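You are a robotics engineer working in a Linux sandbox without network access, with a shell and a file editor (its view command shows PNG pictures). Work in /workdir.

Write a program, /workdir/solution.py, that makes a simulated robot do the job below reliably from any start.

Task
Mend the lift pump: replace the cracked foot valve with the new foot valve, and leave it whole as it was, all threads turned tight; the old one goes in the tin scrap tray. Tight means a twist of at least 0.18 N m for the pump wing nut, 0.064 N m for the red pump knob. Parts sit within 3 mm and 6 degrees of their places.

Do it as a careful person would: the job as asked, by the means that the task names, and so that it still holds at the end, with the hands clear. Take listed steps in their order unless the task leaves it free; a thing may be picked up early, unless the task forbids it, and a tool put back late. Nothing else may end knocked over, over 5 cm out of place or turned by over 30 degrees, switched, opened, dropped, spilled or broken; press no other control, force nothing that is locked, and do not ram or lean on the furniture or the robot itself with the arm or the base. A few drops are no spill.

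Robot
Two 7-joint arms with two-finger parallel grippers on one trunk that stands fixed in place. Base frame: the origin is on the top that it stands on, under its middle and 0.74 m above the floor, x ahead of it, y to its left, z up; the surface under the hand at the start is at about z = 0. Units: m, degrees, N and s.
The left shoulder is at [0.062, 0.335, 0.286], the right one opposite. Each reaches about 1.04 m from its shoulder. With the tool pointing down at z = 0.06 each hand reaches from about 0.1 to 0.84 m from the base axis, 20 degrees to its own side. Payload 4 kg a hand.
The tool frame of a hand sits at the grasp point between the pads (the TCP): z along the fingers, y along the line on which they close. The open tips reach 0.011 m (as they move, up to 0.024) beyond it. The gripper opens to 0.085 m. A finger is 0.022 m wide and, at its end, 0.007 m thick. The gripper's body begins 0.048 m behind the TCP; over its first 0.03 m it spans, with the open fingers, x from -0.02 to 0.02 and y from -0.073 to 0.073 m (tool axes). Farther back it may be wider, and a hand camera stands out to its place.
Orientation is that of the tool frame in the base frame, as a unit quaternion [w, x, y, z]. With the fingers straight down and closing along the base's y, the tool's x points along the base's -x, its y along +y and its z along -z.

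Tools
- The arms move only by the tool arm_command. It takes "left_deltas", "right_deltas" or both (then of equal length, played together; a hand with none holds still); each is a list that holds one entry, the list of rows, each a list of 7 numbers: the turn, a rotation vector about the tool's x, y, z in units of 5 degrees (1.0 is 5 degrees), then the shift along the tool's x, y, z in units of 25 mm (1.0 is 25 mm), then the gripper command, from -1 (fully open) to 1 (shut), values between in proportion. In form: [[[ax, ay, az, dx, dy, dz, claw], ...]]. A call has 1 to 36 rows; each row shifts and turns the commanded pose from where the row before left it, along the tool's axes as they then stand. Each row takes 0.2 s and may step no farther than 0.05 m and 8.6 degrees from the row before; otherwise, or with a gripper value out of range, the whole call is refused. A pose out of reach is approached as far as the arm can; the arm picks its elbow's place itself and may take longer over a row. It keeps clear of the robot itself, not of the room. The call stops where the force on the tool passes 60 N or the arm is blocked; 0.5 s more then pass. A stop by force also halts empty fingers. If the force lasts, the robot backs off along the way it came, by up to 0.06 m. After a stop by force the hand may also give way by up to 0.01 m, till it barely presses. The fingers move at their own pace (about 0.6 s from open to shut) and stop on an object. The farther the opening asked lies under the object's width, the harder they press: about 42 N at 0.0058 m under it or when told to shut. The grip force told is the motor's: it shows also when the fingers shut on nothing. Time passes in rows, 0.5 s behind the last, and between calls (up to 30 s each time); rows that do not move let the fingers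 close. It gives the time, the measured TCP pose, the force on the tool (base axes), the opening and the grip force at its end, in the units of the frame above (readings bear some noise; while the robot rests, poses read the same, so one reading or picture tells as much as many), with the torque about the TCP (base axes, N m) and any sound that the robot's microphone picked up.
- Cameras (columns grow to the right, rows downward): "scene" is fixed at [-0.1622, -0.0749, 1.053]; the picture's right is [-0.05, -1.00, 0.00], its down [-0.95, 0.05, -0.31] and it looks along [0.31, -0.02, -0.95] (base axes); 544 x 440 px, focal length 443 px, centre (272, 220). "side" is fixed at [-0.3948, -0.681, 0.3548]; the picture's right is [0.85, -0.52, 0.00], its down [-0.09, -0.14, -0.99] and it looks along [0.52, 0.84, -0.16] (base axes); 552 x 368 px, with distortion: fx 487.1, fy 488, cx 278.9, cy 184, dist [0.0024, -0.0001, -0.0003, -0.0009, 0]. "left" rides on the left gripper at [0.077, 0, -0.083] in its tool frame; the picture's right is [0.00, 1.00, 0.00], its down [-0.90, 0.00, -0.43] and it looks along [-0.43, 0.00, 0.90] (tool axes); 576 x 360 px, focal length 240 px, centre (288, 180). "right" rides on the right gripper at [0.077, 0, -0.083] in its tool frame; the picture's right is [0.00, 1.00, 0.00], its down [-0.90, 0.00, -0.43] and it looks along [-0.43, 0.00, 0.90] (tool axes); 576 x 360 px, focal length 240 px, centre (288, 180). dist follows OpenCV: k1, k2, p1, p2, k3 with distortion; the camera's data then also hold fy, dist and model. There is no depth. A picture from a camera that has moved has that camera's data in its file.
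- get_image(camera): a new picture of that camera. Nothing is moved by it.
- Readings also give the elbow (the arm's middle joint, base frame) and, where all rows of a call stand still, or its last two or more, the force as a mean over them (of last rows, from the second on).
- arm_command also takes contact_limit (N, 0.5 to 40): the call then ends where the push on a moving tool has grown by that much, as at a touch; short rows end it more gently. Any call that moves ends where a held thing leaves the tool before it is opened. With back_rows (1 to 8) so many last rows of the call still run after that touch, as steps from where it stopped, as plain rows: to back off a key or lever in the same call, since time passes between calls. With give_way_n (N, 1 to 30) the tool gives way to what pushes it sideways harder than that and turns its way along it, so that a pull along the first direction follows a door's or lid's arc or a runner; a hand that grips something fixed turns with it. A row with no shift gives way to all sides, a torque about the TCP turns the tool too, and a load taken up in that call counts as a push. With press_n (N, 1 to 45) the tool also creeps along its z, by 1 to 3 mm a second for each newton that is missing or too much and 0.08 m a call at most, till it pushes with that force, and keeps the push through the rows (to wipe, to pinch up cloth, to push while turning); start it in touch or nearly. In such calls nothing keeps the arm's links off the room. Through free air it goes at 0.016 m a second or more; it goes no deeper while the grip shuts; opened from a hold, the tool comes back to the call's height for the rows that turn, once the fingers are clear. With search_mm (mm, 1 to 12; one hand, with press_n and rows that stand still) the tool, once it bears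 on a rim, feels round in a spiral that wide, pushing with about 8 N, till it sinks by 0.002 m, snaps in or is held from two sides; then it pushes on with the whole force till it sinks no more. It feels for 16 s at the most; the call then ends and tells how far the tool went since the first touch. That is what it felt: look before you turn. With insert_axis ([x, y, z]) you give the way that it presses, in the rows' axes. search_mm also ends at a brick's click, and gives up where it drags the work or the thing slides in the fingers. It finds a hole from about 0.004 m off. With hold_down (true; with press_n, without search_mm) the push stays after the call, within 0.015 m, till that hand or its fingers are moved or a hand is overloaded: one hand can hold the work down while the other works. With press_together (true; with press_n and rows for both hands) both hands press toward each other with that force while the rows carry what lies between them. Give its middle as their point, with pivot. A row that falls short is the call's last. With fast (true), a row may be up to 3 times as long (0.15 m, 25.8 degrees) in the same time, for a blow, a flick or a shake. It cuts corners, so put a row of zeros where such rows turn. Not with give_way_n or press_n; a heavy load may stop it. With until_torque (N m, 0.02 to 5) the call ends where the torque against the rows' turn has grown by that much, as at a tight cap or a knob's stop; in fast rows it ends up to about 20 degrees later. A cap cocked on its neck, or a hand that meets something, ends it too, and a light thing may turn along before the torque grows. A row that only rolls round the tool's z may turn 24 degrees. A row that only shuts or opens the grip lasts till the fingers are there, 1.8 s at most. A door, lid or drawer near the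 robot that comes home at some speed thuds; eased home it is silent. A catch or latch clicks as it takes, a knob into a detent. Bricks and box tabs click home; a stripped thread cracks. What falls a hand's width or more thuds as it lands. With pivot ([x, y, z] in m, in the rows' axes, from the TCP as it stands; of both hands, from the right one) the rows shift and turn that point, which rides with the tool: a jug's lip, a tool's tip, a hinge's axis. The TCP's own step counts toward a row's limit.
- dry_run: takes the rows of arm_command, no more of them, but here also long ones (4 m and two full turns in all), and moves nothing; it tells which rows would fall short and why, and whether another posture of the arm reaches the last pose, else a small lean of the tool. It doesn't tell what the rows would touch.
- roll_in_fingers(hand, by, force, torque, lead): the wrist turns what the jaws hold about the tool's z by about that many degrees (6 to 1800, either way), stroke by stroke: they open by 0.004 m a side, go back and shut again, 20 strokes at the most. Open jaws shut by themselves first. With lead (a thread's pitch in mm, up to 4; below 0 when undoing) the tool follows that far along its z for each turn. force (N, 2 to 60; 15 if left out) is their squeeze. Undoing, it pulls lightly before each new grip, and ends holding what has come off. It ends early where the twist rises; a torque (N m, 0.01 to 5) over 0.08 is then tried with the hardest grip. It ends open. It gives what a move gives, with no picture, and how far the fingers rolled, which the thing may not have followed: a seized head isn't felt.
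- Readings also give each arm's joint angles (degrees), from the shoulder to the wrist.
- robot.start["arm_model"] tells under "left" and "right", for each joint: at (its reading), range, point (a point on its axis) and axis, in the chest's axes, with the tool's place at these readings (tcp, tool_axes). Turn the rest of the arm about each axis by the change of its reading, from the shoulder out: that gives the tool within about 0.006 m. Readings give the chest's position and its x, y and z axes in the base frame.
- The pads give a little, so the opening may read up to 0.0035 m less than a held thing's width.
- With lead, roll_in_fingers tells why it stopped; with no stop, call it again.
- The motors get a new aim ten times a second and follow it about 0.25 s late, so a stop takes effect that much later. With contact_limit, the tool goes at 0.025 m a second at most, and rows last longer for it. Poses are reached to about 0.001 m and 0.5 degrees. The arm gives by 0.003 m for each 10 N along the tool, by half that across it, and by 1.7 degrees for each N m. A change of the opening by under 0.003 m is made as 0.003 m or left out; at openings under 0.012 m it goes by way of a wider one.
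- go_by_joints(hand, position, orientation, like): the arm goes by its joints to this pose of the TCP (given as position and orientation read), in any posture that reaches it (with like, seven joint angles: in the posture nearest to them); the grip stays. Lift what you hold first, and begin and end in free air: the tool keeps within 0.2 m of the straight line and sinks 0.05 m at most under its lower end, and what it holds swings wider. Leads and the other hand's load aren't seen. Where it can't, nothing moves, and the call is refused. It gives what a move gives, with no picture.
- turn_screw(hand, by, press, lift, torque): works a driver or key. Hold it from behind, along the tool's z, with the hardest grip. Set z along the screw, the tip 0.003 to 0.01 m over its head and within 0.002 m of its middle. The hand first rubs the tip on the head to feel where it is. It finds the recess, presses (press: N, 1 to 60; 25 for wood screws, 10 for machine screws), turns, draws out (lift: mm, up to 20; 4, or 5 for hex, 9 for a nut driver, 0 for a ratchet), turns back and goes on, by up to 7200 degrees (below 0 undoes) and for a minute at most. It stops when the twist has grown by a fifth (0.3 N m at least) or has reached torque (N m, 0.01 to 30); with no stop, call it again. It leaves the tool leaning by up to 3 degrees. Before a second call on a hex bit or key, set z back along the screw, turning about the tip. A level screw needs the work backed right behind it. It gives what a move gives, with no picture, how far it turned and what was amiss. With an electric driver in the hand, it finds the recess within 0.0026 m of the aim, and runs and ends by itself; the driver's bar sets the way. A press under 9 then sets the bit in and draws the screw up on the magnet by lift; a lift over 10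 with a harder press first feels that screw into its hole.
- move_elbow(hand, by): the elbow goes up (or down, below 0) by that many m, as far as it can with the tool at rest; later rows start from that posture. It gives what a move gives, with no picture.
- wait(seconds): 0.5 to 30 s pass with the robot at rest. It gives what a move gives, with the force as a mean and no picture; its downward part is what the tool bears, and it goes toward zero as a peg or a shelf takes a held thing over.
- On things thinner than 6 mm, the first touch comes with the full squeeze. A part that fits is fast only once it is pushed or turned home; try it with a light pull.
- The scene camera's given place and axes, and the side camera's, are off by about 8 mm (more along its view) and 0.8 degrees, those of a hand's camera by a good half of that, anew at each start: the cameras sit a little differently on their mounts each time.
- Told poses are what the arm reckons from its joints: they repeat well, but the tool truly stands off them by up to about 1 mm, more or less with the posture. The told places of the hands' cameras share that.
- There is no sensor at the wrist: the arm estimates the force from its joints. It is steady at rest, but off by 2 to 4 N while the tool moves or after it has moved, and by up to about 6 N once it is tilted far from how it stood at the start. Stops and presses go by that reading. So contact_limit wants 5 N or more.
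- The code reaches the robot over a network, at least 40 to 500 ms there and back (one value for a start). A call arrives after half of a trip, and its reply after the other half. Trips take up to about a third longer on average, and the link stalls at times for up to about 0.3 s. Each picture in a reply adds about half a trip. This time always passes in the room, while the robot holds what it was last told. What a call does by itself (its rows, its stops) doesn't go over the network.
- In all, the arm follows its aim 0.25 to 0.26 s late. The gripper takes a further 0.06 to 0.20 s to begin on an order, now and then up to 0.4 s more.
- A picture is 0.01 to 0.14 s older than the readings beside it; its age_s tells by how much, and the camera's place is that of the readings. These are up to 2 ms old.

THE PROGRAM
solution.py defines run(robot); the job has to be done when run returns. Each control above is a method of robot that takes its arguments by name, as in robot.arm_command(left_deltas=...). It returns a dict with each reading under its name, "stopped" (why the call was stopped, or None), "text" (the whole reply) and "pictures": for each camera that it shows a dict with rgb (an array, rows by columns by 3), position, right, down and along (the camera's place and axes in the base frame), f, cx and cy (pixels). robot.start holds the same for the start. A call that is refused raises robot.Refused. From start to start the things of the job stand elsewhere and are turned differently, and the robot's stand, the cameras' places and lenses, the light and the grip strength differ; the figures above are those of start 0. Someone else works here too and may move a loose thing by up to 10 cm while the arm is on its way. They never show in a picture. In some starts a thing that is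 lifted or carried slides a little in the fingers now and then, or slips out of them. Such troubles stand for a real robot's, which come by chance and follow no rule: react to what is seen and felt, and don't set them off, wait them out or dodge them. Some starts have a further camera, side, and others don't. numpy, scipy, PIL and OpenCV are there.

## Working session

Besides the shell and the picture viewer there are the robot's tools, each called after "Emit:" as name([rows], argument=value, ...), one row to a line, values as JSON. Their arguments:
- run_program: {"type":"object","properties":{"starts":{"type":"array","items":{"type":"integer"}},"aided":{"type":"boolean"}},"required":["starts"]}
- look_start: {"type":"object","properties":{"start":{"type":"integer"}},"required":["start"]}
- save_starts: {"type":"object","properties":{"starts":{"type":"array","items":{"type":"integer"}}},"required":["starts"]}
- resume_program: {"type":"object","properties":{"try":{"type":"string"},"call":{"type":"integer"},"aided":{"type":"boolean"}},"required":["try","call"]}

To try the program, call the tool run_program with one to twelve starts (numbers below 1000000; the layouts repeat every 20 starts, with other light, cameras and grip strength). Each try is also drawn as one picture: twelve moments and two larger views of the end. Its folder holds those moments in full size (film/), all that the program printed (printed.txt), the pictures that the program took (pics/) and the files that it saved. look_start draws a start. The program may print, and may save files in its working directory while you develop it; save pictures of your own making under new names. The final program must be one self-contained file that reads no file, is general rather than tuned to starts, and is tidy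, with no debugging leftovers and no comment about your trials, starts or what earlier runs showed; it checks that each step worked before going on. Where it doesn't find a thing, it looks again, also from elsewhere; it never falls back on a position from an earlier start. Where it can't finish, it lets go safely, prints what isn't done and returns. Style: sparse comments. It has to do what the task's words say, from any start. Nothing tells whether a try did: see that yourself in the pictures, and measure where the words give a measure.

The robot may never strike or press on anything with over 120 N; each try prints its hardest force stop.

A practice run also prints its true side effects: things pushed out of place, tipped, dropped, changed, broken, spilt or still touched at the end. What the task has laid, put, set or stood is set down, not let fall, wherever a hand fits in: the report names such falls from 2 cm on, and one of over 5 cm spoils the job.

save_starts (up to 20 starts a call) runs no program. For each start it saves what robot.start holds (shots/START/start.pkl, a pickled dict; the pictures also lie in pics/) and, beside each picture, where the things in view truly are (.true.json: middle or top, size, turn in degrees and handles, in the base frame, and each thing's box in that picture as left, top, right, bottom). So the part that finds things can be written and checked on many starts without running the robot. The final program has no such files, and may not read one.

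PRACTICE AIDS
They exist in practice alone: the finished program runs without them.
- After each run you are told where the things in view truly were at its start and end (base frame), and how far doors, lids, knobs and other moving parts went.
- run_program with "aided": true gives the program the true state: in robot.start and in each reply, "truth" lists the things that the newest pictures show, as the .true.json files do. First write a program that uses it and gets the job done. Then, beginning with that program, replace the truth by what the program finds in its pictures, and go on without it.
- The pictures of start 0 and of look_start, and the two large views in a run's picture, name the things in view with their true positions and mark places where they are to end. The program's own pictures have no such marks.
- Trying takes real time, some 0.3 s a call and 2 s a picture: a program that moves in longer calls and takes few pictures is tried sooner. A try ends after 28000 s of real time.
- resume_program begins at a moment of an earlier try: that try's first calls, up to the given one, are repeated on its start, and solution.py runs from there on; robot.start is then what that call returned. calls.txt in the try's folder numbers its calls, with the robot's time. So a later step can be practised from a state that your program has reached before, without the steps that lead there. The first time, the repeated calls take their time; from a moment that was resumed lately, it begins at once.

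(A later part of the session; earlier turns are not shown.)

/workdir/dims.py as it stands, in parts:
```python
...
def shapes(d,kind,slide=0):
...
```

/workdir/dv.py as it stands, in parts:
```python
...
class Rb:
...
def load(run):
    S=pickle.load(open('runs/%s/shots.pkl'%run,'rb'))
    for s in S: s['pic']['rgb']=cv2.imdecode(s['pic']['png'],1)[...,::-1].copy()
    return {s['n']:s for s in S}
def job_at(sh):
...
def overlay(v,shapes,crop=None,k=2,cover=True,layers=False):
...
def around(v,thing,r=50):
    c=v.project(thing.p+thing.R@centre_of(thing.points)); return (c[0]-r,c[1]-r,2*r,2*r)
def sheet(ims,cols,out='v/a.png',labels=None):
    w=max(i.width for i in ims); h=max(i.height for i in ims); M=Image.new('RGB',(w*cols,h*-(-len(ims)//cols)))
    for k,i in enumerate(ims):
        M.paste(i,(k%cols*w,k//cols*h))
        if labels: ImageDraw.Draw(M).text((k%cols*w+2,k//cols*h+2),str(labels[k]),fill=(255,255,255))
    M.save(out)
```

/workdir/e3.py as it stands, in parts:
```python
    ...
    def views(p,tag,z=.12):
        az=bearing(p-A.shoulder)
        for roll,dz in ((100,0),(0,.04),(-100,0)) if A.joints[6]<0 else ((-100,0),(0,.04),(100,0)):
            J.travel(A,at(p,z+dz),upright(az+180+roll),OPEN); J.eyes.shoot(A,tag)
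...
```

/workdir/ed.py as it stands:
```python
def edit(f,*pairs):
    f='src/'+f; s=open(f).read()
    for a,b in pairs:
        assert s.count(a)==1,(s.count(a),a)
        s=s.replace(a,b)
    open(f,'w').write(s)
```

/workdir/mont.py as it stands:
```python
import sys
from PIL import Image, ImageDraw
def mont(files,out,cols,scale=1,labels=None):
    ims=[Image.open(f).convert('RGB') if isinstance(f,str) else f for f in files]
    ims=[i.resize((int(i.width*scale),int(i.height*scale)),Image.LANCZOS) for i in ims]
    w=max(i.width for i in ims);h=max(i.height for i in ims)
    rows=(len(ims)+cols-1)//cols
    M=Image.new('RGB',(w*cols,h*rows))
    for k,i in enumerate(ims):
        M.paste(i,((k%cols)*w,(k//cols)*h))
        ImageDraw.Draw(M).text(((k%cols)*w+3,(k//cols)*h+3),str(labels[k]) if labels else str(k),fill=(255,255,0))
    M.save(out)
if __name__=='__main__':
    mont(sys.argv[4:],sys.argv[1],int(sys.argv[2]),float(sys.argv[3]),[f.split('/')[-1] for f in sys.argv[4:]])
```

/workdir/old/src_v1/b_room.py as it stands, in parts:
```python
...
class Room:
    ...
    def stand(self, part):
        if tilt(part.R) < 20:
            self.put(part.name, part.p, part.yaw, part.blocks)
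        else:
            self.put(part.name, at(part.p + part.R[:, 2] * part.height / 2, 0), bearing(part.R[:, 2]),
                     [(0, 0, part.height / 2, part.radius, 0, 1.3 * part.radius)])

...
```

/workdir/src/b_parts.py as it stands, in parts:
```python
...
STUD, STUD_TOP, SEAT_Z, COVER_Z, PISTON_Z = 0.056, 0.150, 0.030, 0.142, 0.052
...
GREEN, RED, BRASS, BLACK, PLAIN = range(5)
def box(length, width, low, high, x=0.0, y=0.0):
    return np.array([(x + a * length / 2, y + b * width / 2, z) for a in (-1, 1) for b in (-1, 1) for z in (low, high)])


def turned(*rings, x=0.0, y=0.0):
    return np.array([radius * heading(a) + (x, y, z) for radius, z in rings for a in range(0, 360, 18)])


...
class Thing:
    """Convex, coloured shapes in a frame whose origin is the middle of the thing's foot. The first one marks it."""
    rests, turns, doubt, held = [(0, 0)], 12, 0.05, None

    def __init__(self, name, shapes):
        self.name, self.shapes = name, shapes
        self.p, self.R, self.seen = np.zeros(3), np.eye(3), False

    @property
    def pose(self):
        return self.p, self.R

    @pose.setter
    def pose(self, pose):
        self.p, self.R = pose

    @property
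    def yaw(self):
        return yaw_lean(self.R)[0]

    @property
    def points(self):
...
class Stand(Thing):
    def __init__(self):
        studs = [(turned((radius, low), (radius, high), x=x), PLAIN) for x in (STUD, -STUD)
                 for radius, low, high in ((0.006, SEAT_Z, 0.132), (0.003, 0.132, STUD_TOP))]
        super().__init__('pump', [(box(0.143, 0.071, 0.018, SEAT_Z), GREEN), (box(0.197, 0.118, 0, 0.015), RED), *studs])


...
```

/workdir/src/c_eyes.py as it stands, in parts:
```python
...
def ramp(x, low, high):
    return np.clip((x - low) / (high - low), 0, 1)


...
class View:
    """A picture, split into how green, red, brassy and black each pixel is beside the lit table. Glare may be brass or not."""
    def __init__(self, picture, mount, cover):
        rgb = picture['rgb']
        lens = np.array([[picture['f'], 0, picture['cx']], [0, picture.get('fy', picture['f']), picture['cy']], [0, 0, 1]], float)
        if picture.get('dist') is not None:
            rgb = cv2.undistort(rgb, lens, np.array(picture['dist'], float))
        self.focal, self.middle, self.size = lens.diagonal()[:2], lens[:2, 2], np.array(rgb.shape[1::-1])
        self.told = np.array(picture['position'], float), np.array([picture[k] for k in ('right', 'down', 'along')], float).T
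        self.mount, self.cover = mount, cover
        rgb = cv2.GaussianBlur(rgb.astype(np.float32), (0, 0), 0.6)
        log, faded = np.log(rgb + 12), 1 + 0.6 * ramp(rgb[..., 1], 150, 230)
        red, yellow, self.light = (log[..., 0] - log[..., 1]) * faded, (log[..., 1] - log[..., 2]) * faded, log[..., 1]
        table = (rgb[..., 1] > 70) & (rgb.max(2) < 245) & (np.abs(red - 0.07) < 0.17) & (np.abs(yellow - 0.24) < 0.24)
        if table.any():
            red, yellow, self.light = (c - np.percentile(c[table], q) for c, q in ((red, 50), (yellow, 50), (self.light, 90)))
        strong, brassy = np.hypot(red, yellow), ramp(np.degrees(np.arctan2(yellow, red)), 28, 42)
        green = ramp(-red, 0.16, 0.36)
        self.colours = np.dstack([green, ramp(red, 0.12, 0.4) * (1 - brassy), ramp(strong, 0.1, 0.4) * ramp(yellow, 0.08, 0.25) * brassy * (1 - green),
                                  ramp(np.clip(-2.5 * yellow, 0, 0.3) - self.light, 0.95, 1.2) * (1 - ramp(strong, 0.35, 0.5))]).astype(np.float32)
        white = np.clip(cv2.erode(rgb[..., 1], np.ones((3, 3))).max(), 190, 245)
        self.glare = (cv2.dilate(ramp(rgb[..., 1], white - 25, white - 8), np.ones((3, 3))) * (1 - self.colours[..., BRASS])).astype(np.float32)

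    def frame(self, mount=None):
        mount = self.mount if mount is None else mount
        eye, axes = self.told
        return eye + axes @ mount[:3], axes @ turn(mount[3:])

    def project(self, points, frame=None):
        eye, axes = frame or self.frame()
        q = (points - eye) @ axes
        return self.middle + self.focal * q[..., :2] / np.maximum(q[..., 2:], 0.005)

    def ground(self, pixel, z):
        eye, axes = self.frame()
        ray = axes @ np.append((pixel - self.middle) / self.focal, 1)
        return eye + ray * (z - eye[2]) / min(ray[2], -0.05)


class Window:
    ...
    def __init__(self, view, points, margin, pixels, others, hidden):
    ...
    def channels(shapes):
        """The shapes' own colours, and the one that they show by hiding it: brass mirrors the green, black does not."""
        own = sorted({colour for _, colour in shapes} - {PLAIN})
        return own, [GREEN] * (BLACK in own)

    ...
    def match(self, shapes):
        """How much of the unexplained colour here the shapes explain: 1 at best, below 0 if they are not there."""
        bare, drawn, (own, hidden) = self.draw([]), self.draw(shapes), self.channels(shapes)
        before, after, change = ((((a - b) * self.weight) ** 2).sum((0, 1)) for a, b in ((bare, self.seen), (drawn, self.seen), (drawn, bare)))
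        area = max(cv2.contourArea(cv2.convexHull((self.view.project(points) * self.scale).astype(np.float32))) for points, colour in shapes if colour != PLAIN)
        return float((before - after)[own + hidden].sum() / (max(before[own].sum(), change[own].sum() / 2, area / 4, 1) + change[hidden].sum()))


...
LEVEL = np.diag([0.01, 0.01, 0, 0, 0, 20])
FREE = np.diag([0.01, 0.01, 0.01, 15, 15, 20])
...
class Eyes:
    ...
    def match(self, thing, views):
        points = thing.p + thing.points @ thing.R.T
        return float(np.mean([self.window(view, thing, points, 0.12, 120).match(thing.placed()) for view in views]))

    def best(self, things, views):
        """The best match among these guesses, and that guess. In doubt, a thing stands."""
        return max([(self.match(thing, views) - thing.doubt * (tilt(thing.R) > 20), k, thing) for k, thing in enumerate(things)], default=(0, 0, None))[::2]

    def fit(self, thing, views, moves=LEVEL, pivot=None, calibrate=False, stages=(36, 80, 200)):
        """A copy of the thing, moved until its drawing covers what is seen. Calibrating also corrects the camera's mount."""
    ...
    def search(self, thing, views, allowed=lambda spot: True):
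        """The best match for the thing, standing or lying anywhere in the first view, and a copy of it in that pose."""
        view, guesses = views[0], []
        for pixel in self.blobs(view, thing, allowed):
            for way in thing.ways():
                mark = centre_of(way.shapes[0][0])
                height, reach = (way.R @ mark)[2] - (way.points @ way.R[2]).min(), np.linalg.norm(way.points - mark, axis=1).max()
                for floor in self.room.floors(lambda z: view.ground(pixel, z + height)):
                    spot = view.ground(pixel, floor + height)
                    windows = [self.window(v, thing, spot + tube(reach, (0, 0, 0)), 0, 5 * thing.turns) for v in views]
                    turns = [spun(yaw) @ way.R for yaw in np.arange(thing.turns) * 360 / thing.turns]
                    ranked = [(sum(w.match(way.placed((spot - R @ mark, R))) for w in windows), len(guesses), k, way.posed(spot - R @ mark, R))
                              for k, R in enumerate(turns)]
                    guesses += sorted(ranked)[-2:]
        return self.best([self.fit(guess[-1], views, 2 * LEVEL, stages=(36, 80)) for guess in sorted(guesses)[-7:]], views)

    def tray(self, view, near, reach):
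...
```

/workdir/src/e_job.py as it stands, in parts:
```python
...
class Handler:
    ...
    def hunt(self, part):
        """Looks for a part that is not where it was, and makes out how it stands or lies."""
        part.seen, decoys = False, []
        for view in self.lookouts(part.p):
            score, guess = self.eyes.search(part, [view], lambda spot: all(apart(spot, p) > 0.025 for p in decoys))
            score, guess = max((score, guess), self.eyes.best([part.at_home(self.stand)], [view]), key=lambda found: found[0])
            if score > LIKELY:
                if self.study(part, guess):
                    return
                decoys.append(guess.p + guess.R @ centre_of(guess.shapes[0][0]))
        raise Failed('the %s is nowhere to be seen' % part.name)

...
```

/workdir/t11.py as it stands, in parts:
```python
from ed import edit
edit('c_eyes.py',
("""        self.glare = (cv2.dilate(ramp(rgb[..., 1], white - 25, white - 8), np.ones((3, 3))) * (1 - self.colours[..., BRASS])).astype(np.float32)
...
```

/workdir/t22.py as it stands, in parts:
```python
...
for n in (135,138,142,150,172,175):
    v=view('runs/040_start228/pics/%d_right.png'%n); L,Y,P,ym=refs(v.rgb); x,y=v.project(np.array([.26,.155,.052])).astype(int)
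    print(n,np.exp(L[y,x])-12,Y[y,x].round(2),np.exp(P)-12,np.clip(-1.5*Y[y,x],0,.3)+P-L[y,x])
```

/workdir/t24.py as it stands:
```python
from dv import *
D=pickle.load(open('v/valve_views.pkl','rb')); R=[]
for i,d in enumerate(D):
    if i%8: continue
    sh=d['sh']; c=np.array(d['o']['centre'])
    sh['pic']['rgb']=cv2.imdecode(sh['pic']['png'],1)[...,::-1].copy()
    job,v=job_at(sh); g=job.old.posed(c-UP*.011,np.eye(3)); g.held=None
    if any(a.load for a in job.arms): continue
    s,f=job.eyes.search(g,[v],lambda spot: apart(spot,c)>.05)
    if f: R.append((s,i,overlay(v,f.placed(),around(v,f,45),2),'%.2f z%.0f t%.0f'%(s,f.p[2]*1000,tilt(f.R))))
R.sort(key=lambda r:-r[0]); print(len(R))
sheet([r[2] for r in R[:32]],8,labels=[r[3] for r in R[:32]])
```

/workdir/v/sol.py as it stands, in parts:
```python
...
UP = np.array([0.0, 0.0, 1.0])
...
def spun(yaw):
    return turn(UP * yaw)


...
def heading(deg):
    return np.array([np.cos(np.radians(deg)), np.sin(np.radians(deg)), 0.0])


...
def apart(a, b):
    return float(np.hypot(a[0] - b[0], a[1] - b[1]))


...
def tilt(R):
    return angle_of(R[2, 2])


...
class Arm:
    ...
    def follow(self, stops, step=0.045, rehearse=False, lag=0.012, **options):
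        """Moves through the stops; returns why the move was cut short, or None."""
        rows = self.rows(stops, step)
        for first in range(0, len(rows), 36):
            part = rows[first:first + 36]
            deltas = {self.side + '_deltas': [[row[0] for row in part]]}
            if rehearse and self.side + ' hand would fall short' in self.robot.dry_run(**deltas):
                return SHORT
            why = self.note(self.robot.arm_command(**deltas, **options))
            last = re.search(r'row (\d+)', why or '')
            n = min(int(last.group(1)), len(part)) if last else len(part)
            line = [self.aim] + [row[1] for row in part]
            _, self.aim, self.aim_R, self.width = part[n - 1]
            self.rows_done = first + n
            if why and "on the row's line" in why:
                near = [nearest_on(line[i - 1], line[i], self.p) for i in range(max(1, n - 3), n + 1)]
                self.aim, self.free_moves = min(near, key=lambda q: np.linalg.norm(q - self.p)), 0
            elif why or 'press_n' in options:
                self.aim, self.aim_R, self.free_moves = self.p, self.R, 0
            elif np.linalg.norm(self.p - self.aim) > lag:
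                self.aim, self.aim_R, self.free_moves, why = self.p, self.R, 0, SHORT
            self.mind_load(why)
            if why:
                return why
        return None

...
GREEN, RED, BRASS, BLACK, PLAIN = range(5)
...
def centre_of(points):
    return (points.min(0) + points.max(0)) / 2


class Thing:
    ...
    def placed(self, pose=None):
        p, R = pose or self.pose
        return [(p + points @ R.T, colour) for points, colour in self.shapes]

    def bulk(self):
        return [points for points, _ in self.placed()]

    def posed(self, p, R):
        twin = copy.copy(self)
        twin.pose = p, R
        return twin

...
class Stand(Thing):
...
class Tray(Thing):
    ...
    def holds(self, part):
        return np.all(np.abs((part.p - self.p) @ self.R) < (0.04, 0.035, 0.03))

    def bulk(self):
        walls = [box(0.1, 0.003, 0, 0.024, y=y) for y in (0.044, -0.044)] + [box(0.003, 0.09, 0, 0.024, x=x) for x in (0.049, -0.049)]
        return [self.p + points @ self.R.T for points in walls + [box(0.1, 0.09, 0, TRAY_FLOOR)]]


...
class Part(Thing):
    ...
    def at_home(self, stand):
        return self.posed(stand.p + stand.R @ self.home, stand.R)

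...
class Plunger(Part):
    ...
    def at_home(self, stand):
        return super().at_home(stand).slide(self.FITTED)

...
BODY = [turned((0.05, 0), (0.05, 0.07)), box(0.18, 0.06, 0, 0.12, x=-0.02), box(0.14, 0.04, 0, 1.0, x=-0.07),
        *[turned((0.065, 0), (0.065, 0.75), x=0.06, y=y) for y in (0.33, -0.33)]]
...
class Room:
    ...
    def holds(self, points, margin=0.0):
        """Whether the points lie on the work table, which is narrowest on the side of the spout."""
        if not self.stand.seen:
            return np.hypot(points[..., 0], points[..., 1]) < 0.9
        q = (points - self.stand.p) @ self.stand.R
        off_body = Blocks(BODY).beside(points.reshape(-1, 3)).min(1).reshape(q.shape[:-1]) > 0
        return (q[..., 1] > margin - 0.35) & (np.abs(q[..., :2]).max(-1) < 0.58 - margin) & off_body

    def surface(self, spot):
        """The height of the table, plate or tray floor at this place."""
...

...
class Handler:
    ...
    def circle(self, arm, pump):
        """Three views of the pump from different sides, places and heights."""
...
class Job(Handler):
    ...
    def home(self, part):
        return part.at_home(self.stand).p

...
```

View /workdir/v/a.png

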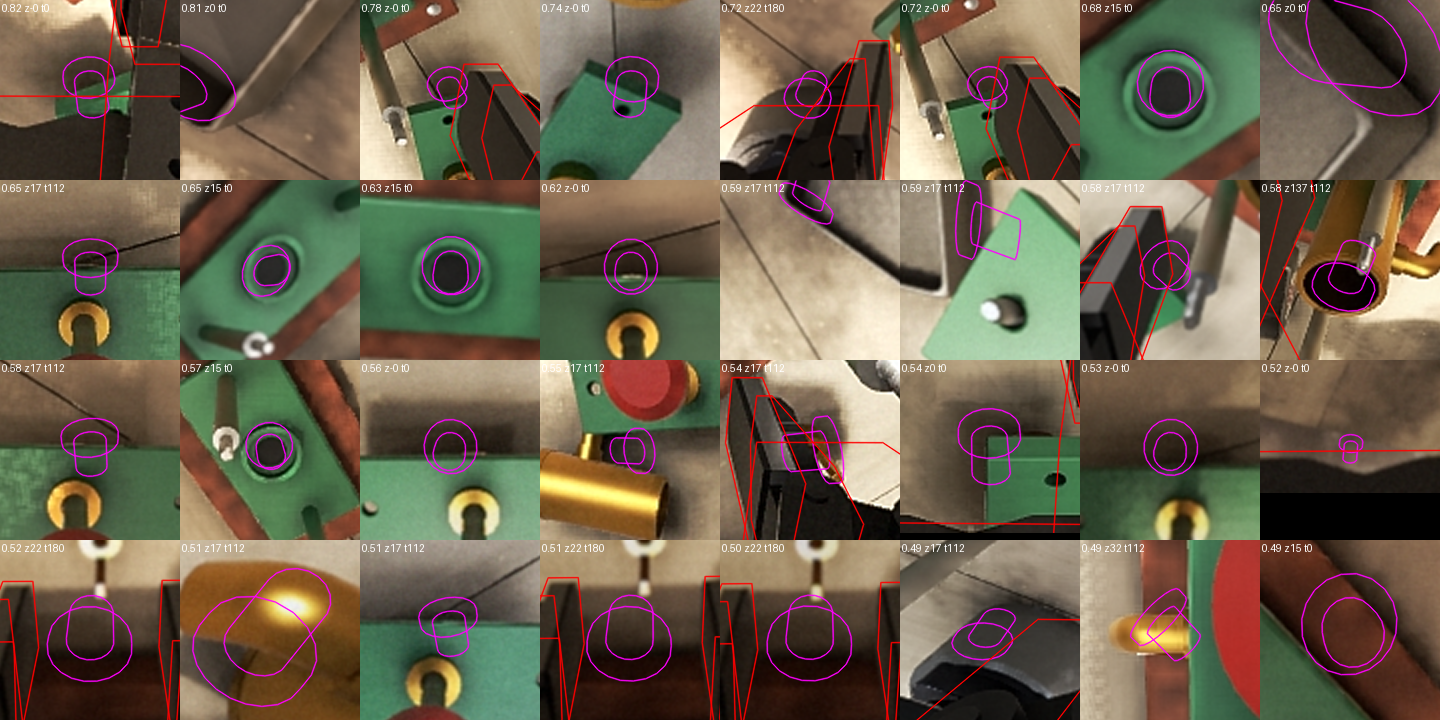

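```bash
cd /workdir; export OMP_NUM_THREADS=1 OPENBLAS_NUM_THREADS=1
cat > t25.py <<'E'
from dv import *
D=pickle.load(open('v/valve_views.pkl','rb')); A=[];B=[];H=[]
def chans(rgb):
    rgb = cv2.GaussianBlur(rgb.astype(np.float32), (0, 0), 0.6)
    log, faded = np.log(rgb + 12), 1 + 0.6 * ramp(rgb[..., 1], 150, 230)
    red, yellow, light = (log[..., 0] - log[..., 1]) * faded, (log[..., 1] - log[..., 2]) * faded, log[..., 1]
    table = (rgb[..., 1] > 70) & (rgb.max(2) < 245) & (np.abs(red - 0.07) < 0.17) & (np.abs(yellow - 0.24) < 0.24)
    return np.dstack([c - np.percentile(c[table], q) for c, q in ((red, 50), (yellow, 50), (light, 90))])
def mask(v,shapes):
    m=np.zeros(v.size[::-1],np.uint8)
    for p in shapes: cv2.fillConvexPoly(m,cv2.convexHull(np.round(np.clip(v.project(p),-3e4,3e4)).astype(np.int32)),1)
    return m
rng=np.random.default_rng(0); per=[]
for i,d in enumerate(D):
    if i%3 and 'cracked' not in d['sh']['tag']: continue
    sh=d['sh']; c=np.array(d['o']['centre'])
    sh['pic']['rgb']=cv2.imdecode(sh['pic']['png'],1)[...,::-1].copy()
    job,v=job_at(sh); sh['pic']['rgb']=None; g=job.old.posed(c-UP*.011,np.eye(3)); g.held=None
    C=chans(v.rgb); cov=cv2.dilate(mask(v,v.cover),np.ones((9,9)))
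    known=[p for t in job.room.known() if t.name!='cracked valve' and t.name!='pump' for p in t.bulk()]
    if 'cracked' in sh['tag']:
        m=(cv2.erode(mask(v,g.bulk()),np.ones((5,5)))>0)&(cov==0)&(v.colours[...,:3].max(2)<.3)
        if m.sum()>30: A.append(C[m][rng.integers(0,m.sum(),100)]); per.append((*np.median(C[m],0),c[2]))
    m=(cv2.dilate(mask(v,known+g.bulk()+job.stand.bulk()+BODY),np.ones((7,7)))==0)&(cov==0)&(v.colours[...,BLACK]>.5)
    yy,xx=np.nonzero(m)
    if len(yy)>50:
        k=rng.integers(0,len(yy),100); ok=[job.room.holds(v.ground(np.array([xx[j],yy[j]]),0),.03) for j in k]; B.append(C[yy[k],xx[k]][ok])
    if c[2]<.03 and apart(job.new.p,job.stand.p)>.05 and not any(a.load for a in job.arms) and apart(v.frame()[0],job.stand.p)<.12:
        G=np.dstack([*np.mgrid[-25:26,-25:26]/1000,np.full((51,51),.03)])+job.stand.p
        h=cv2.remap(v.colours,(v.project(G)-.5).astype(np.float32),None,cv2.INTER_LINEAR); H.append((np.sqrt(h[...,BLACK].sum()/np.pi),np.sqrt((1-h[...,GREEN]).sum()/np.pi)))
A,B=np.vstack(A),np.vstack(B); np.set_printoptions(precision=2,suppress=True,linewidth=150); q=[1,5,25,50,75,95,99]
for n,X in(('valve',A),('other',B)):
    print(n,len(X)); print(' red',np.percentile(X[:,0],q),'\n yel',np.percentile(X[:,1],q),'\n sum',np.percentile(X[:,0]+X[:,1],q),'\n light',np.percentile(X[:,2],q))
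per=np.array(per); print('per view sum',np.percentile(per[:,0]+per[:,1],[0,5,50,95,100]))
print('hole',np.array(H).T)
im=np.full((500,600,3),255,np.uint8)
for X,c in((B,(200,0,0)),(A,(0,0,220))):
    for r,y,l in X[::2]: cv2.circle(im,(int(300+(r+y)*600),int(-l*200)),1,c,-1)
cv2.line(im,(300,0),(300,500),(0,0,0)); cv2.line(im,(0,200),(600,200),(0,0,0)); Image.fromarray(im).save('v/a.png')
E
python3 t25.py
```

```text
valve 10200
 red [-0.17 -0.13 -0.11 -0.08 -0.05 -0.01  0.04] 
 yel [-0.18 -0.16 -0.13 -0.11 -0.09 -0.04  0.03] 
 sum [-0.29 -0.26 -0.23 -0.2  -0.16 -0.08  0.06] 
 light [-2.49 -2.27 -1.8  -1.46 -1.21 -0.89 -0.48]
other 28613
 red [-0.06 -0.02  0.01  0.03  0.06  0.11  0.2 ] 
 yel [-0.11 -0.08 -0.03  0.    0.03  0.13  0.22] 
 sum [-0.15 -0.09 -0.01  0.03  0.08  0.24  0.39] 
 light [-1.92 -1.62 -1.32 -1.19 -1.1  -1.   -0.91]
per view sum [-0.26 -0.24 -0.2  -0.13 -0.03]
hole [[ 9.92 10.65 12.68 14.27 10.03 11.35 11.97 10.19 10.12 11.11 12.39 10.59 11.44 10.06 11.94 10.54 11.46 10.04 10.34 10.93  9.18  8.69  8.26 10.49
  12.61 14.33 10.38 10.92 10.31 11.04 10.74 11.17 10.96  9.25  8.61  8.36 10.59 10.76 11.02]
 [ 8.61  8.65  9.48 12.54  8.86  9.8  10.54  8.63  8.93  9.81 10.83  8.68  9.98  8.88 10.55  8.72  9.9   8.85  9.17  9.85  8.99 12.57  9.1   8.62
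   9.48 12.68  9.23  9.83  9.19  9.84  9.44 11.03 10.62  8.62  9.9   9.26  9.36  9.94 10.41]]
```

View /workdir/v/a.png

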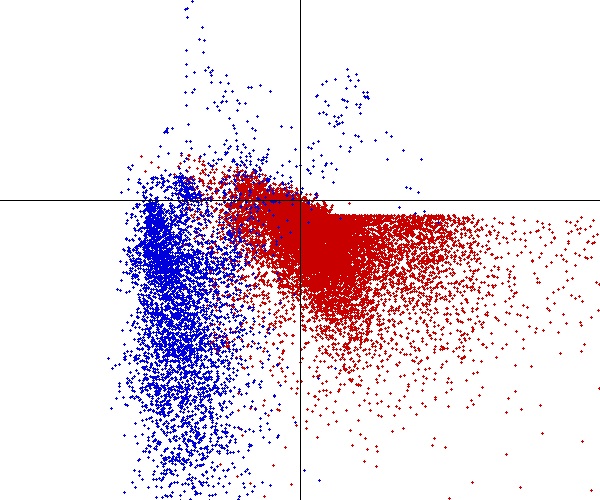

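```bash
cd /workdir; export OMP_NUM_THREADS=1 OPENBLAS_NUM_THREADS=1
python3 - <<'E'
from ed import edit
edit('c_eyes.py',("""        self.colours = np.dstack([green, ramp(red, 0.12, 0.4) * (1 - brassy), ramp(strong, 0.1, 0.4) * ramp(yellow, 0.08, 0.25) * brassy * (1 - green),
                                  ramp(np.clip(-2.5 * yellow, 0, 0.3) - self.light, 0.95, 1.2) * (1 - ramp(strong, 0.35, 0.5))]).astype(np.float32)
""","""        black = ramp(np.clip(-2.5 * yellow, 0, 0.3) - self.light, 0.95, 1.2) * ramp(-red - yellow, -0.02, 0.08) * (1 - ramp(strong, 0.35, 0.5))
        brass = ramp(strong, 0.1, 0.4) * ramp(yellow, 0.08, 0.25) * brassy * (1 - green)
        self.colours = np.dstack([green, ramp(red, 0.12, 0.4) * (1 - brassy), brass, black]).astype(np.float32)
"""),("own = sorted({colour for _, colour in shapes} - {PLAIN})","own = sorted({colour for _, colour in shapes} - {PLAIN, BLACK}) or [BLACK]"))
edit('b_parts.py',("""        super().__init__('pump', [(box(0.143, 0.071, 0.018, SEAT_Z), GREEN), (box(0.197, 0.118, 0, 0.015), RED), *studs])""",
"""        inlet = turned((0.01, SEAT_Z)), BLACK
        super().__init__('pump', [(box(0.143, 0.071, 0.018, SEAT_Z), GREEN), (box(0.197, 0.118, 0, 0.015), RED), inlet, *studs])"""))
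E
sed -i 's/^OLD=.*/OLD="ramp(-red - yellow, -0.02, 0.08)"/; s/^for p,k,a,b in eval.*/for a,b in eval(sys.argv[1]):/; s/^    V\[.p%d.*/    V["%.2f %.2f"%(a,b)]="ramp(-red - yellow, %f, %f)"%(a,b)/' t23.py
time python3 t23.py "[(0.02,0.1),(-0.05,0.05)]"; python3 t24.py
```

```text
now
   seat 49 score [0.48 0.56 0.64 0.68 0.7  0.75] err [0.97 1.62 2.1 ]
   tray 14 score [0.6  0.61 0.68 0.79 0.91 0.95] err [ 3.91  6.01 22.82]
   decoy 61 score [-1.35 -0.01  0.01  0.15  0.53  0.68] err [0. 0. 0.]
   228 [0.56 0.6  0.62 0.6  0.87 0.56 0.66] [1.19 1.06 0.99 1.56 0.23 1.66 4.18]
0.02 0.10
   seat 49 score [0.46 0.55 0.64 0.68 0.7  0.75] err [0.91 1.66 2.37]
   tray 14 score [0.63 0.64 0.72 0.8  0.91 0.95] err [ 3.72  5.47 23.42]
   decoy 61 score [-1.38 -0.05  0.    0.07  0.43  0.82] err [0. 0. 0.]
   228 [0.55 0.58 0.62 0.58 0.86 0.53 0.65] [1.41 1.05 0.99 1.65 0.24 1.67 4.45]
-0.05 0.05
   seat 49 score [0.49 0.56 0.64 0.68 0.7  0.75] err [0.95 1.67 2.14]
   tray 14 score [0.57 0.6  0.66 0.79 0.91 0.95] err [ 3.85  6.39 22.52]
   decoy 61 score [-1.3  -0.01  0.02  0.29  0.55  0.69] err [0. 0. 0.]
   228 [0.56 0.6  0.62 0.6  0.87 0.58 0.67] [1.35 1.12 0.99 1.55 0.24 1.67 4.48]
94
real	1m24.965s
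user	1m24.787s
sys	0m0.683s
```

View /workdir/v/a.png

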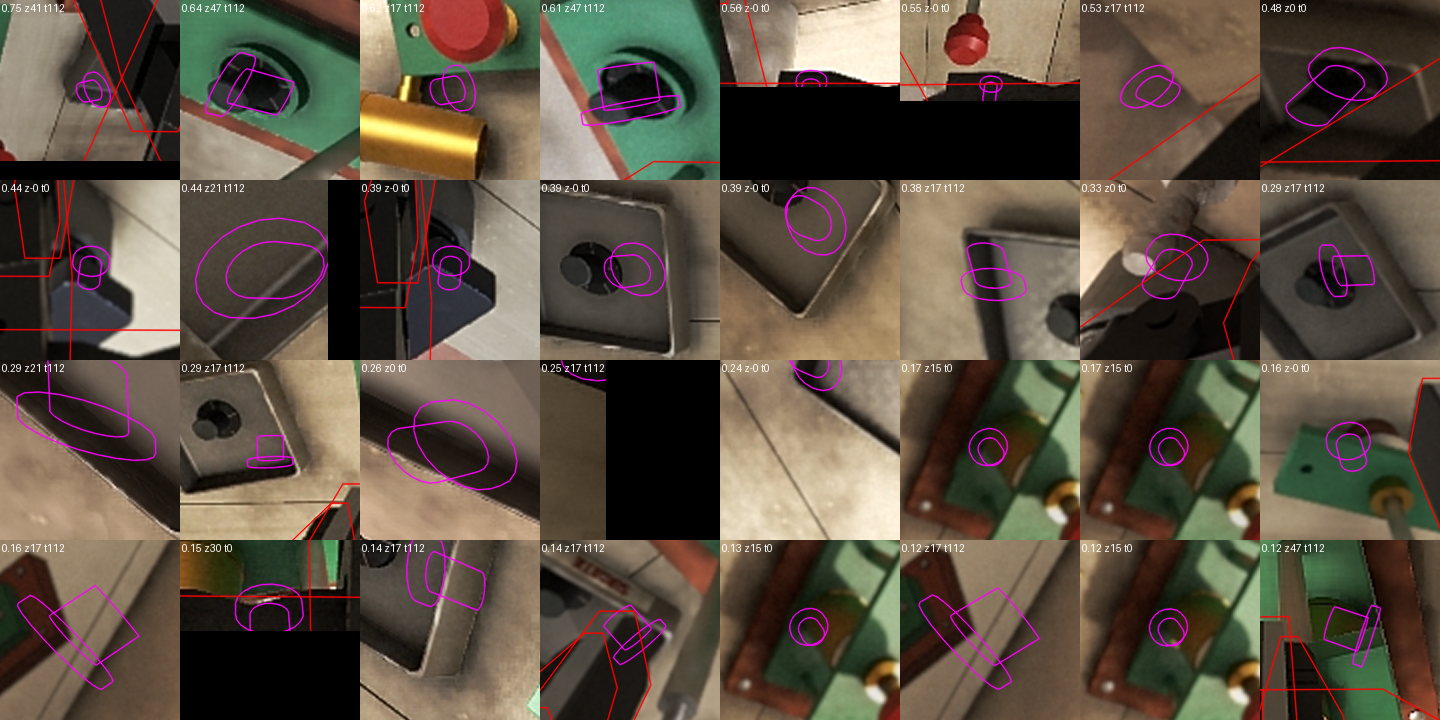

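```bash
cd /workdir; export OMP_NUM_THREADS=1 OPENBLAS_NUM_THREADS=1
cat > t26.py <<'E'
from dv import *
import json,glob
def study(self,part,guess,views):
    middle, size = guess.p + guess.R @ centre_of(guess.points), np.linalg.norm(np.ptp(guess.points, axis=0))
    near = [self.eyes.search(part, views[k:] + views[:k], lambda spot: apart(spot, middle) < 0.04 + size / 2 + middle[2])[1] for k in (0, 1)]
    c=[self.eyes.fit(g, views) for g in (guess, *near) if g]
    score, found = self.eyes.best(c, views)
    a, askew = self.eyes.best([self.eyes.fit(found, views, FREE)], views)
    d=lambda g:'%.2f t%.0f %s'%(self.eyes.match(g,views),tilt(g.R),np.round((g.p-part.at_home(self.stand).p)*1000))
    print('   ',[d(g) for g in c],'askew',d(askew),'low %.1f'%(askew.lowest*1000), 'TAKEN' if a > score + 0.06 * found.stands and askew.lowest > self.room.surface(middle) - 0.004 else '')
job=Job(Rb()); job.stand.pose=np.array([.26,.155,0]),spun(-90); job.stand.seen=True; m=np.zeros(6)
def V(n):
    f='runs/040_start228/pics/%d_right'%n; j=json.load(open(f+'.json')); j['rgb']=np.array(Image.open(f+'.png').convert('RGB')); return View(j,m,[])
job.eyes.fit(job.stand,[V(n) for n in(142,145,150)],0*LEVEL,calibrate=True)
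for first,ns in ((138,(142,145,150)),(162,(165,168,172)),(179,(182,185,188)),(195,(198,202,205))):
    v=V(first); s,g=job.eyes.search(job.old,[v]); print(first,'search %.2f'%s,g and (np.round(g.p*1000),round(tilt(g.R))),'home %.2f'%job.eyes.match(job.old.at_home(job.stand),[v]))
    for g in (g,job.old.at_home(job.stand)):
        if g: study(job,job.old,g,[V(n) for n in ns])
D=pickle.load(open('v/valve_views.pkl','rb')); G={}
for d in D:
    if d['sh']['tag'].startswith('study cracked'): G.setdefault((d['run'],),[]).append(d)
for k,ds in G.items():
    vs=[]
    for d in ds[:3]:
        sh=d['sh']; sh['pic']['rgb']=cv2.imdecode(sh['pic']['png'],1)[...,::-1].copy(); job,v=job_at(sh); vs.append(v)
    g=job.old.posed(np.array(ds[0]['o']['centre'])-UP*.011,np.eye(3)); print(k,np.round((g.p-job.home(job.old))*1000),len(vs)); study(job,job.old,g,vs)
E
python3 t26.py
```

```text
138 search 0.19 (array([ 818., -348.,   -0.]), 0) home 0.31
    ['0.00 t0 [ 558. -503.  -30.]'] askew 0.00 t0 [ 558. -503.  -30.] low -0.0 
    ['0.58 t0 [-1. -0.  0.]', '0.58 t0 [-1. -0.  0.]', '0.59 t0 [-0. -0.  0.]'] askew 0.58 t8 [-1. -1.  1.] low 28.4 
162 search -0.62 (array([256., 362.,  17.]), 112) home 0.21
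    ['-0.30 t112 [-28. 200. -13.]', '-0.72 t0 [-85. 207. -30.]'] askew -0.26 t113 [-28. 194.  -7.] low 6.5 TAKEN
    ['0.57 t0 [-0. -1.  0.]', '0.57 t0 [-0. -1.  0.]', '0.57 t0 [-0. -1.  0.]'] askew 0.57 t10 [-1. -1. -0.] low 26.8 
179 search 0.86 (array([260., 155.,  30.]), 0) home 0.86
    ['0.50 t0 [-1. -1.  0.]', '0.50 t0 [-1. -1.  0.]'] askew 0.56 t18 [-2. -2. -2.] low 23.6 
    ['0.50 t0 [-1. -1.  0.]', '0.50 t0 [-1. -1.  0.]'] askew 0.56 t18 [-2. -2. -2.] low 23.6 
195 search 0.71 (array([242., 156.,  15.]), 0) home 0.45
    ['0.51 t0 [ -6.  -2. -15.]', '0.57 t0 [-1. -0.  0.]'] askew 0.61 t6 [-1.  0. -1.] low 27.0 
    ['0.57 t0 [-1. -0.  0.]', '0.57 t0 [-1. -0.  0.]'] askew 0.61 t8 [-1.  0. -2.] low 26.1 
('031_start14',) [ 31. 164. -26.] 3
    ['0.60 t0 [ 34. 165. -26.]', '0.60 t0 [ 34. 164. -26.]', '0.55 t180 [ 39. 160.  -4.]'] askew 0.57 t8 [ 39. 160.  -9.] low 19.1 
('037_start205',) [-0.  1.  0.] 3
    ['0.56 t0 [-0.  0.  0.]', '0.56 t0 [-0. -0.  0.]', '0.56 t0 [-0.  0.  0.]'] askew 0.57 t3 [-0. -0.  0.] low 29.4 
```

```bash
cd /workdir; export OMP_NUM_THREADS=1 OPENBLAS_NUM_THREADS=1
cat > t27.py <<'E'
from dv import *
import json,glob
job=Job(Rb()); job.stand.pose=np.array([.26,.155,0]),spun(-90); job.stand.seen=True; m=np.zeros(6)
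def V(n):
    f='runs/040_start228/pics/%d_right'%n; j=json.load(open(f+'.json')); j['rgb']=np.array(Image.open(f+'.png').convert('RGB')); v=View(j,m,[]); v.rgb=j['rgb']; return v
job.eyes.fit(job.stand,[V(n) for n in(142,145,150)],0*LEVEL,calibrate=True)
g=job.old.at_home(job.stand); a=[];b=[]
ring=[(turned((r,z))+job.stand.p,1) for r,z in((.0165,.038),(.0195,.038))]
for n,r in ((135,40),(138,18),(162,18),(145,32),(153,32),(175,40)):
    v=V(n); a.append(overlay(v,g.placed()+ring,around(v,g,r),130/r)); b.append(overlay(v,g.placed(),around(v,g,r),130/r,layers=True))
sheet(a+b,6)
E
python3 t27.py
```

```text
(no output)
```

View /workdir/v/a.png

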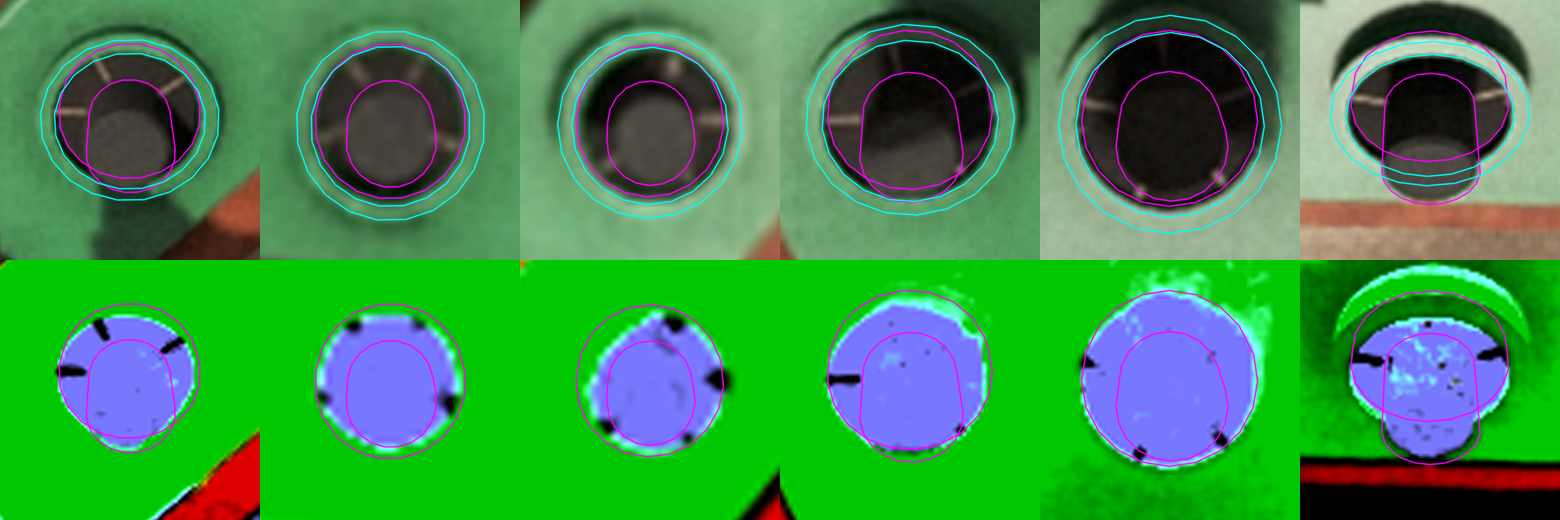

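```bash
cd /workdir; export OMP_NUM_THREADS=1 OPENBLAS_NUM_THREADS=1
cat > t28.py <<'E'
from dv import *
import json
D=pickle.load(open('v/valve_views.pkl','rb')); full=[];empty=[]
for d in D:
    sh=d['sh']; st=pickle.loads(sh['state']); T={t['name']:t for t in st['things']}; c=np.array(d['o']['centre']); P=T['pump']['p']
    if any(a['load'] for a in st['arms']): continue
    eye=np.array(sh['pic']['position']); q=(P+UP*.04-eye)@np.array([sh['pic'][k] for k in('right','down','along')]).T; px=np.array([288,180])+240*q[:2]/q[2]
    if not(100<px[0]<476 and 30<px[1]<220): continue
    if c[2]>.035: full.append(sh)
    elif apart(T['new valve']['p'],P)>.05: empty.append(sh)
full=full[::max(1,len(full)//45)]; print(len(full),len(empty)); np.set_printoptions(precision=2,suppress=True,linewidth=150)
J=[]
for kind,L in(('full',full),('empty',empty)):
    for sh in L:
        sh['pic']['rgb']=cv2.imdecode(sh['pic']['png'],1)[...,::-1].copy(); J.append((kind,*job_at(sh)))
def seg(a,top): return np.array([r*heading(a+d)+UP*z for r in(.0163,.0195) for d in(-23,0,23) for z in(SEAT_Z,top)])
for r,ring in ((0,0),(.006,0),(.008,0),(.01,0),(.01,.04),(.008,.04),(0,.04)):
    R={'full':[],'empty':[]}
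    for kind,job,v in J:
        base=[s for s in Stand().shapes if s[1]!=BLACK]; job.stand.shapes=base+[(turned((r,SEAT_Z)),BLACK)]*(r>0)+[(seg(a,ring),GREEN) for a in range(0,360,45)]*(ring>0)
        g=job.old.at_home(job.stand); g.held=None; f=job.eyes.fit(g,[v],LEVEL*(1,1,1,1,1,0)); R[kind].append((job.eyes.match(f,[v]),apart(f.p,g.p)*1000))
    print(r,ring,*[(k,np.percentile(np.array(a)[:,0],[0,10,50,90,100]),np.percentile(np.array(a)[:,1],[50,90])) for k,a in R.items()],flush=True)
E
python3 t28.py
```

```text
55 52
0 0 ('full', array([0.54, 0.68, 0.77, 0.81, 0.84]), array([0.55, 1.19])) ('empty', array([-0.59, -0.49, -0.36, -0.15,  0.08]), array([1.33, 8.48]))
0.006 0 ('full', array([0.44, 0.63, 0.74, 0.78, 0.82]), array([0.55, 1.19])) ('empty', array([-0.94, -0.82, -0.62, -0.37,  0.04]), array([1.33, 8.48]))
0.008 0 ('full', array([0.32, 0.58, 0.7 , 0.75, 0.8 ]), array([0.55, 1.19])) ('empty', array([-1.22, -1.08, -0.85, -0.39,  0.03]), array([1.33, 7.67]))
0.01 0 ('full', array([0.1 , 0.47, 0.64, 0.7 , 0.75]), array([0.55, 1.19])) ('empty', array([-1.41, -1.36, -1.18, -0.36,  0.03]), array([1.33, 6.35]))
0.01 0.04 ('full', array([0.65, 0.81, 0.85, 0.88, 0.92]), array([2.25, 3.38])) ('empty', array([-1.18, -1.13, -0.87, -0.  ,  0.24]), array([5.68, 6.4 ]))
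0.008 0.04 ('full', array([0.71, 0.85, 0.88, 0.9 , 0.94]), array([2.25, 3.38])) ('empty', array([-1.06, -0.82, -0.55, -0.09,  0.18]), array([5.68, 6.87]))
0 0.04 ('full', array([0.79, 0.9 , 0.92, 0.93, 0.96]), array([2.25, 3.38])) ('empty', array([-0.24, -0.16,  0.05,  0.23,  0.38]), array([5.68, 6.87]))
```

```bash
cd /workdir; export OMP_NUM_THREADS=1 OPENBLAS_NUM_THREADS=1
python3 - <<'E'
from ed import edit
edit('c_eyes.py',("own = sorted({colour for _, colour in shapes} - {PLAIN, BLACK}) or [BLACK]","own = sorted({colour for _, colour in shapes} - {PLAIN})"),
("""        return self.best([self.fit(guess[-1], views, 2 * LEVEL, stages=(36, 80)) for guess in sorted(guesses)[-7:]], views)
""","""        fitted = [self.fit(guess[-1], views, 2 * LEVEL, stages=(36, 80)) for guess in sorted(guesses)[-7:]]
        return self.best([guess for guess in fitted if guess.lowest > self.room.surface(guess.mark) - 0.005], views)
"""))
edit('b_parts.py',("""        inlet = turned((0.01, SEAT_Z)), BLACK
        super().__init__('pump', [(box(0.143, 0.071, 0.018, SEAT_Z), GREEN), (box(0.197, 0.118, 0, 0.015), RED), inlet, *studs])""",
"""        super().__init__('pump', [(box(0.143, 0.071, 0.018, SEAT_Z), GREEN), (box(0.197, 0.118, 0, 0.015), RED), *studs])"""),
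("""    @property
    def lowest(self):""","""    @property
    def mark(self):
        return self.p + self.R @ centre_of(self.shapes[0][0])

    @property
    def lowest(self):"""))
edit('e_job.py',("decoys.append(guess.p + guess.R @ centre_of(guess.shapes[0][0]))","decoys.append(guess.mark)"))
E
python3 t26.py
grep -n "wait" runs/040_start228/calls.txt | tr '\n' ';'; ls runs/040_start228/pics/*.png | sed 's/.*\///; s/_right.png//' | tr '\n' ' ' | cut -c200-; grep -c get_image runs/040_start228/calls.txt
```

```text
138 search 0.65 (array([260., 154.,  30.]), 0) home 0.64
    ['0.76 t0 [-1. -0.  0.]', '0.76 t0 [-1. -0.  0.]', '0.76 t0 [-1. -0.  0.]'] askew 0.76 t7 [-1. -1.  1.] low 28.9 
    ['0.76 t0 [-1. -0.  0.]', '0.76 t0 [-1. -0.  0.]', '0.76 t0 [-1. -0.  0.]'] askew 0.76 t7 [-1. -1.  1.] low 28.9 
162 search 0.62 (array([258., 155.,  30.]), 0) home 0.60
    ['0.75 t0 [-0. -1.  0.]', '0.75 t0 [-0. -1.  0.]', '0.75 t0 [-0. -1.  0.]'] askew 0.75 t13 [-1. -1. -0.] low 26.2 
    ['0.75 t0 [-0. -1.  0.]', '0.75 t0 [-0. -1.  0.]', '0.75 t0 [-0. -1.  0.]'] askew 0.75 t13 [-1. -1. -0.] low 26.2 
179 search 0.92 (array([260., 155.,  30.]), 0) home 0.92
    ['0.72 t0 [-1. -1.  0.]', '0.72 t0 [-1. -1.  0.]', '0.72 t0 [-1. -1.  0.]'] askew 0.75 t20 [-2. -2. -2.] low 23.0 
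    ['0.72 t0 [-1. -1.  0.]', '0.72 t0 [-1. -1.  0.]', '0.72 t0 [-1. -1.  0.]'] askew 0.75 t20 [-2. -2. -2.] low 23.0 
195 search 0.72 (array([255., 155.,  30.]), 0) home 0.58
    ['0.76 t0 [-1. -0.  0.]', '0.76 t0 [-1. -0.  0.]', '0.76 t0 [-1. -0.  0.]'] askew 0.78 t8 [-1.  0. -1.] low 26.6 
    ['0.76 t0 [-1. -0.  0.]', '0.76 t0 [-1. -0.  0.]', '0.76 t0 [-1. -0.  0.]'] askew 0.78 t16 [-2. -0. -1.] low 24.6 
('031_start14',) [ 31. 164. -26.] 3
    ['0.60 t0 [ 34. 165. -26.]', '0.60 t0 [ 34. 164. -26.]', '0.55 t180 [ 39. 160.  -4.]'] askew 0.57 t8 [ 39. 160.  -9.] low 19.1 
('037_start205',) [-0.  1.  0.] 3
    ['0.74 t0 [-0.  0.  0.]', '0.75 t0 [-0.  0.  0.]', '0.74 t0 [-0.  0.  0.]'] askew 0.74 t5 [-1. -0.  0.] low 28.8 
130:130 218.4 s wait;184:184 301.6 s wait;226:226 363.9 s wait;280:280 449.2 s wait;300:300 479.9 s wait;341:341 539.6 s wait;352:352 552.5 s wait;436:436 695.3 s wait;439:439 699.5 s wait;98 202 205 208 211 215 221 224 227 231 234 237 240 244 247 250 253 257 260 266 269 273 276 279 282 286 289 292 295 299 302 305 308 311 315 318 324 327 330 333 337 345 348 351 355 358 361 364 367 370 374 377 380 388 391 400 407_left.png 410_left.png 414_left.png 417_left.png 420_left.png 423_left.png 431 434 437 441 444 447 450 454 457 460 463 466 469 472 476 479 482 
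115
```

```bash
cd /workdir/runs/040_start228/pics; python3 ../../../mont.py ../../../v/a.png 4 0.66 337_right.png 345_right.png 364_right.png 367_right.png 370_right.png 374_right.png 377_right.png 380_right.png 388_right.png 391_right.png 400_right.png 407_left.png; awk '$1>=298 && $1<=365' ../calls.txt | sed 's/ s / /; s/arm_command/A/; s/dry_run/d/; s/get_image/I/' | tr '\n' ';'; for n in 377 380 388 391 400; do echo; cat ${n}_right.json; done
```

```text
298 476.6 A;299 477.8 A;300 479.9 wait;301 480.0 d;302 482.2 A;303 482.4 I;304 483.0 d;305 485.4 A;306 485.5 I;307 485.7 d;308 489.9 A;309 490.1 I;310 490.3 d;311 494.1 A;312 494.2 I;313 496.4 d;314 499.8 A;315 499.9 I;316 500.4 d;317 504.7 A;318 504.8 I;319 505.0 d;320 508.8 A;321 508.9 I;322 509.1 d;323 513.3 A;324 513.5 I;325 515.8 d;326 518.2 A;327 518.3 I;328 518.8 d;329 520.8 A;330 521.0 I;331 521.2 d;332 525.0 A;333 525.1 I;334 525.4 d;335 529.6 A;336 529.7 I;337 532.0 d;338 535.3 A;339 536.5 A;340 537.5 A;341 539.6 wait;342 540.0 d;343 542.0 A;344 542.2 I;345 542.6 d;346 545.7 A;347 545.8 I;348 546.7 A;349 548.1 A;350 549.1 A;351 550.4 A;352 552.5 wait;353 552.6 d;354 554.8 A;355 555.0 I;356 555.6 d;357 560.2 A;358 563.7 go_by_joints;359 567.1 go_by_joints;360 567.3 d;361 572.1 A;362 572.2 I;363 572.4 d;364 576.0 A;365 576.2 I;
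{"position": [0.288, 0.2254, 0.21], "right": [0.9265, -0.3762, 0.0028], "down": [-0.3413, -0.8371, 0.4275], "along": [-0.1585, -0.397, -0.904], "f": 240.5, "cx": 288.0, "cy": 180.0, "age_s": 0.103}
{"position": [0.3166, 0.1023, 0.2208], "right": [-0.6702, -0.7422, -0.0005], "down": [-0.6704, 0.605, 0.4297], "along": [-0.3186, 0.2883, -0.903], "f": 240.5, "cx": 288.0, "cy": 180.0, "age_s": 0.1}
{"position": [0.3697, 0.1483, 0.1568], "right": [-0.0877, -0.9962, -0.0], "down": [-0.7219, 0.0635, 0.6891], "along": [-0.6864, 0.0604, -0.7247], "f": 240.5, "cx": 288.0, "cy": 180.0, "age_s": 0.112}
{"position": [0.2939, 0.1481, 0.1994], "right": [-0.0999, -0.995, -0.0005], "down": [-0.9868, 0.0991, 0.1278], "along": [-0.1271, 0.0133, -0.9918], "f": 240.5, "cx": 288.0, "cy": 180.0, "age_s": 0.117}
{"position": [0.3062, 0.0914, 0.4037], "right": [-0.7863, -0.6179, -0.0027], "down": [-0.5591, 0.7097, 0.4287], "along": [-0.2629, 0.3386, -0.9035], "f": 240.5, "cx": 288.0, "cy": 180.0, "age_s": 0.109}
```

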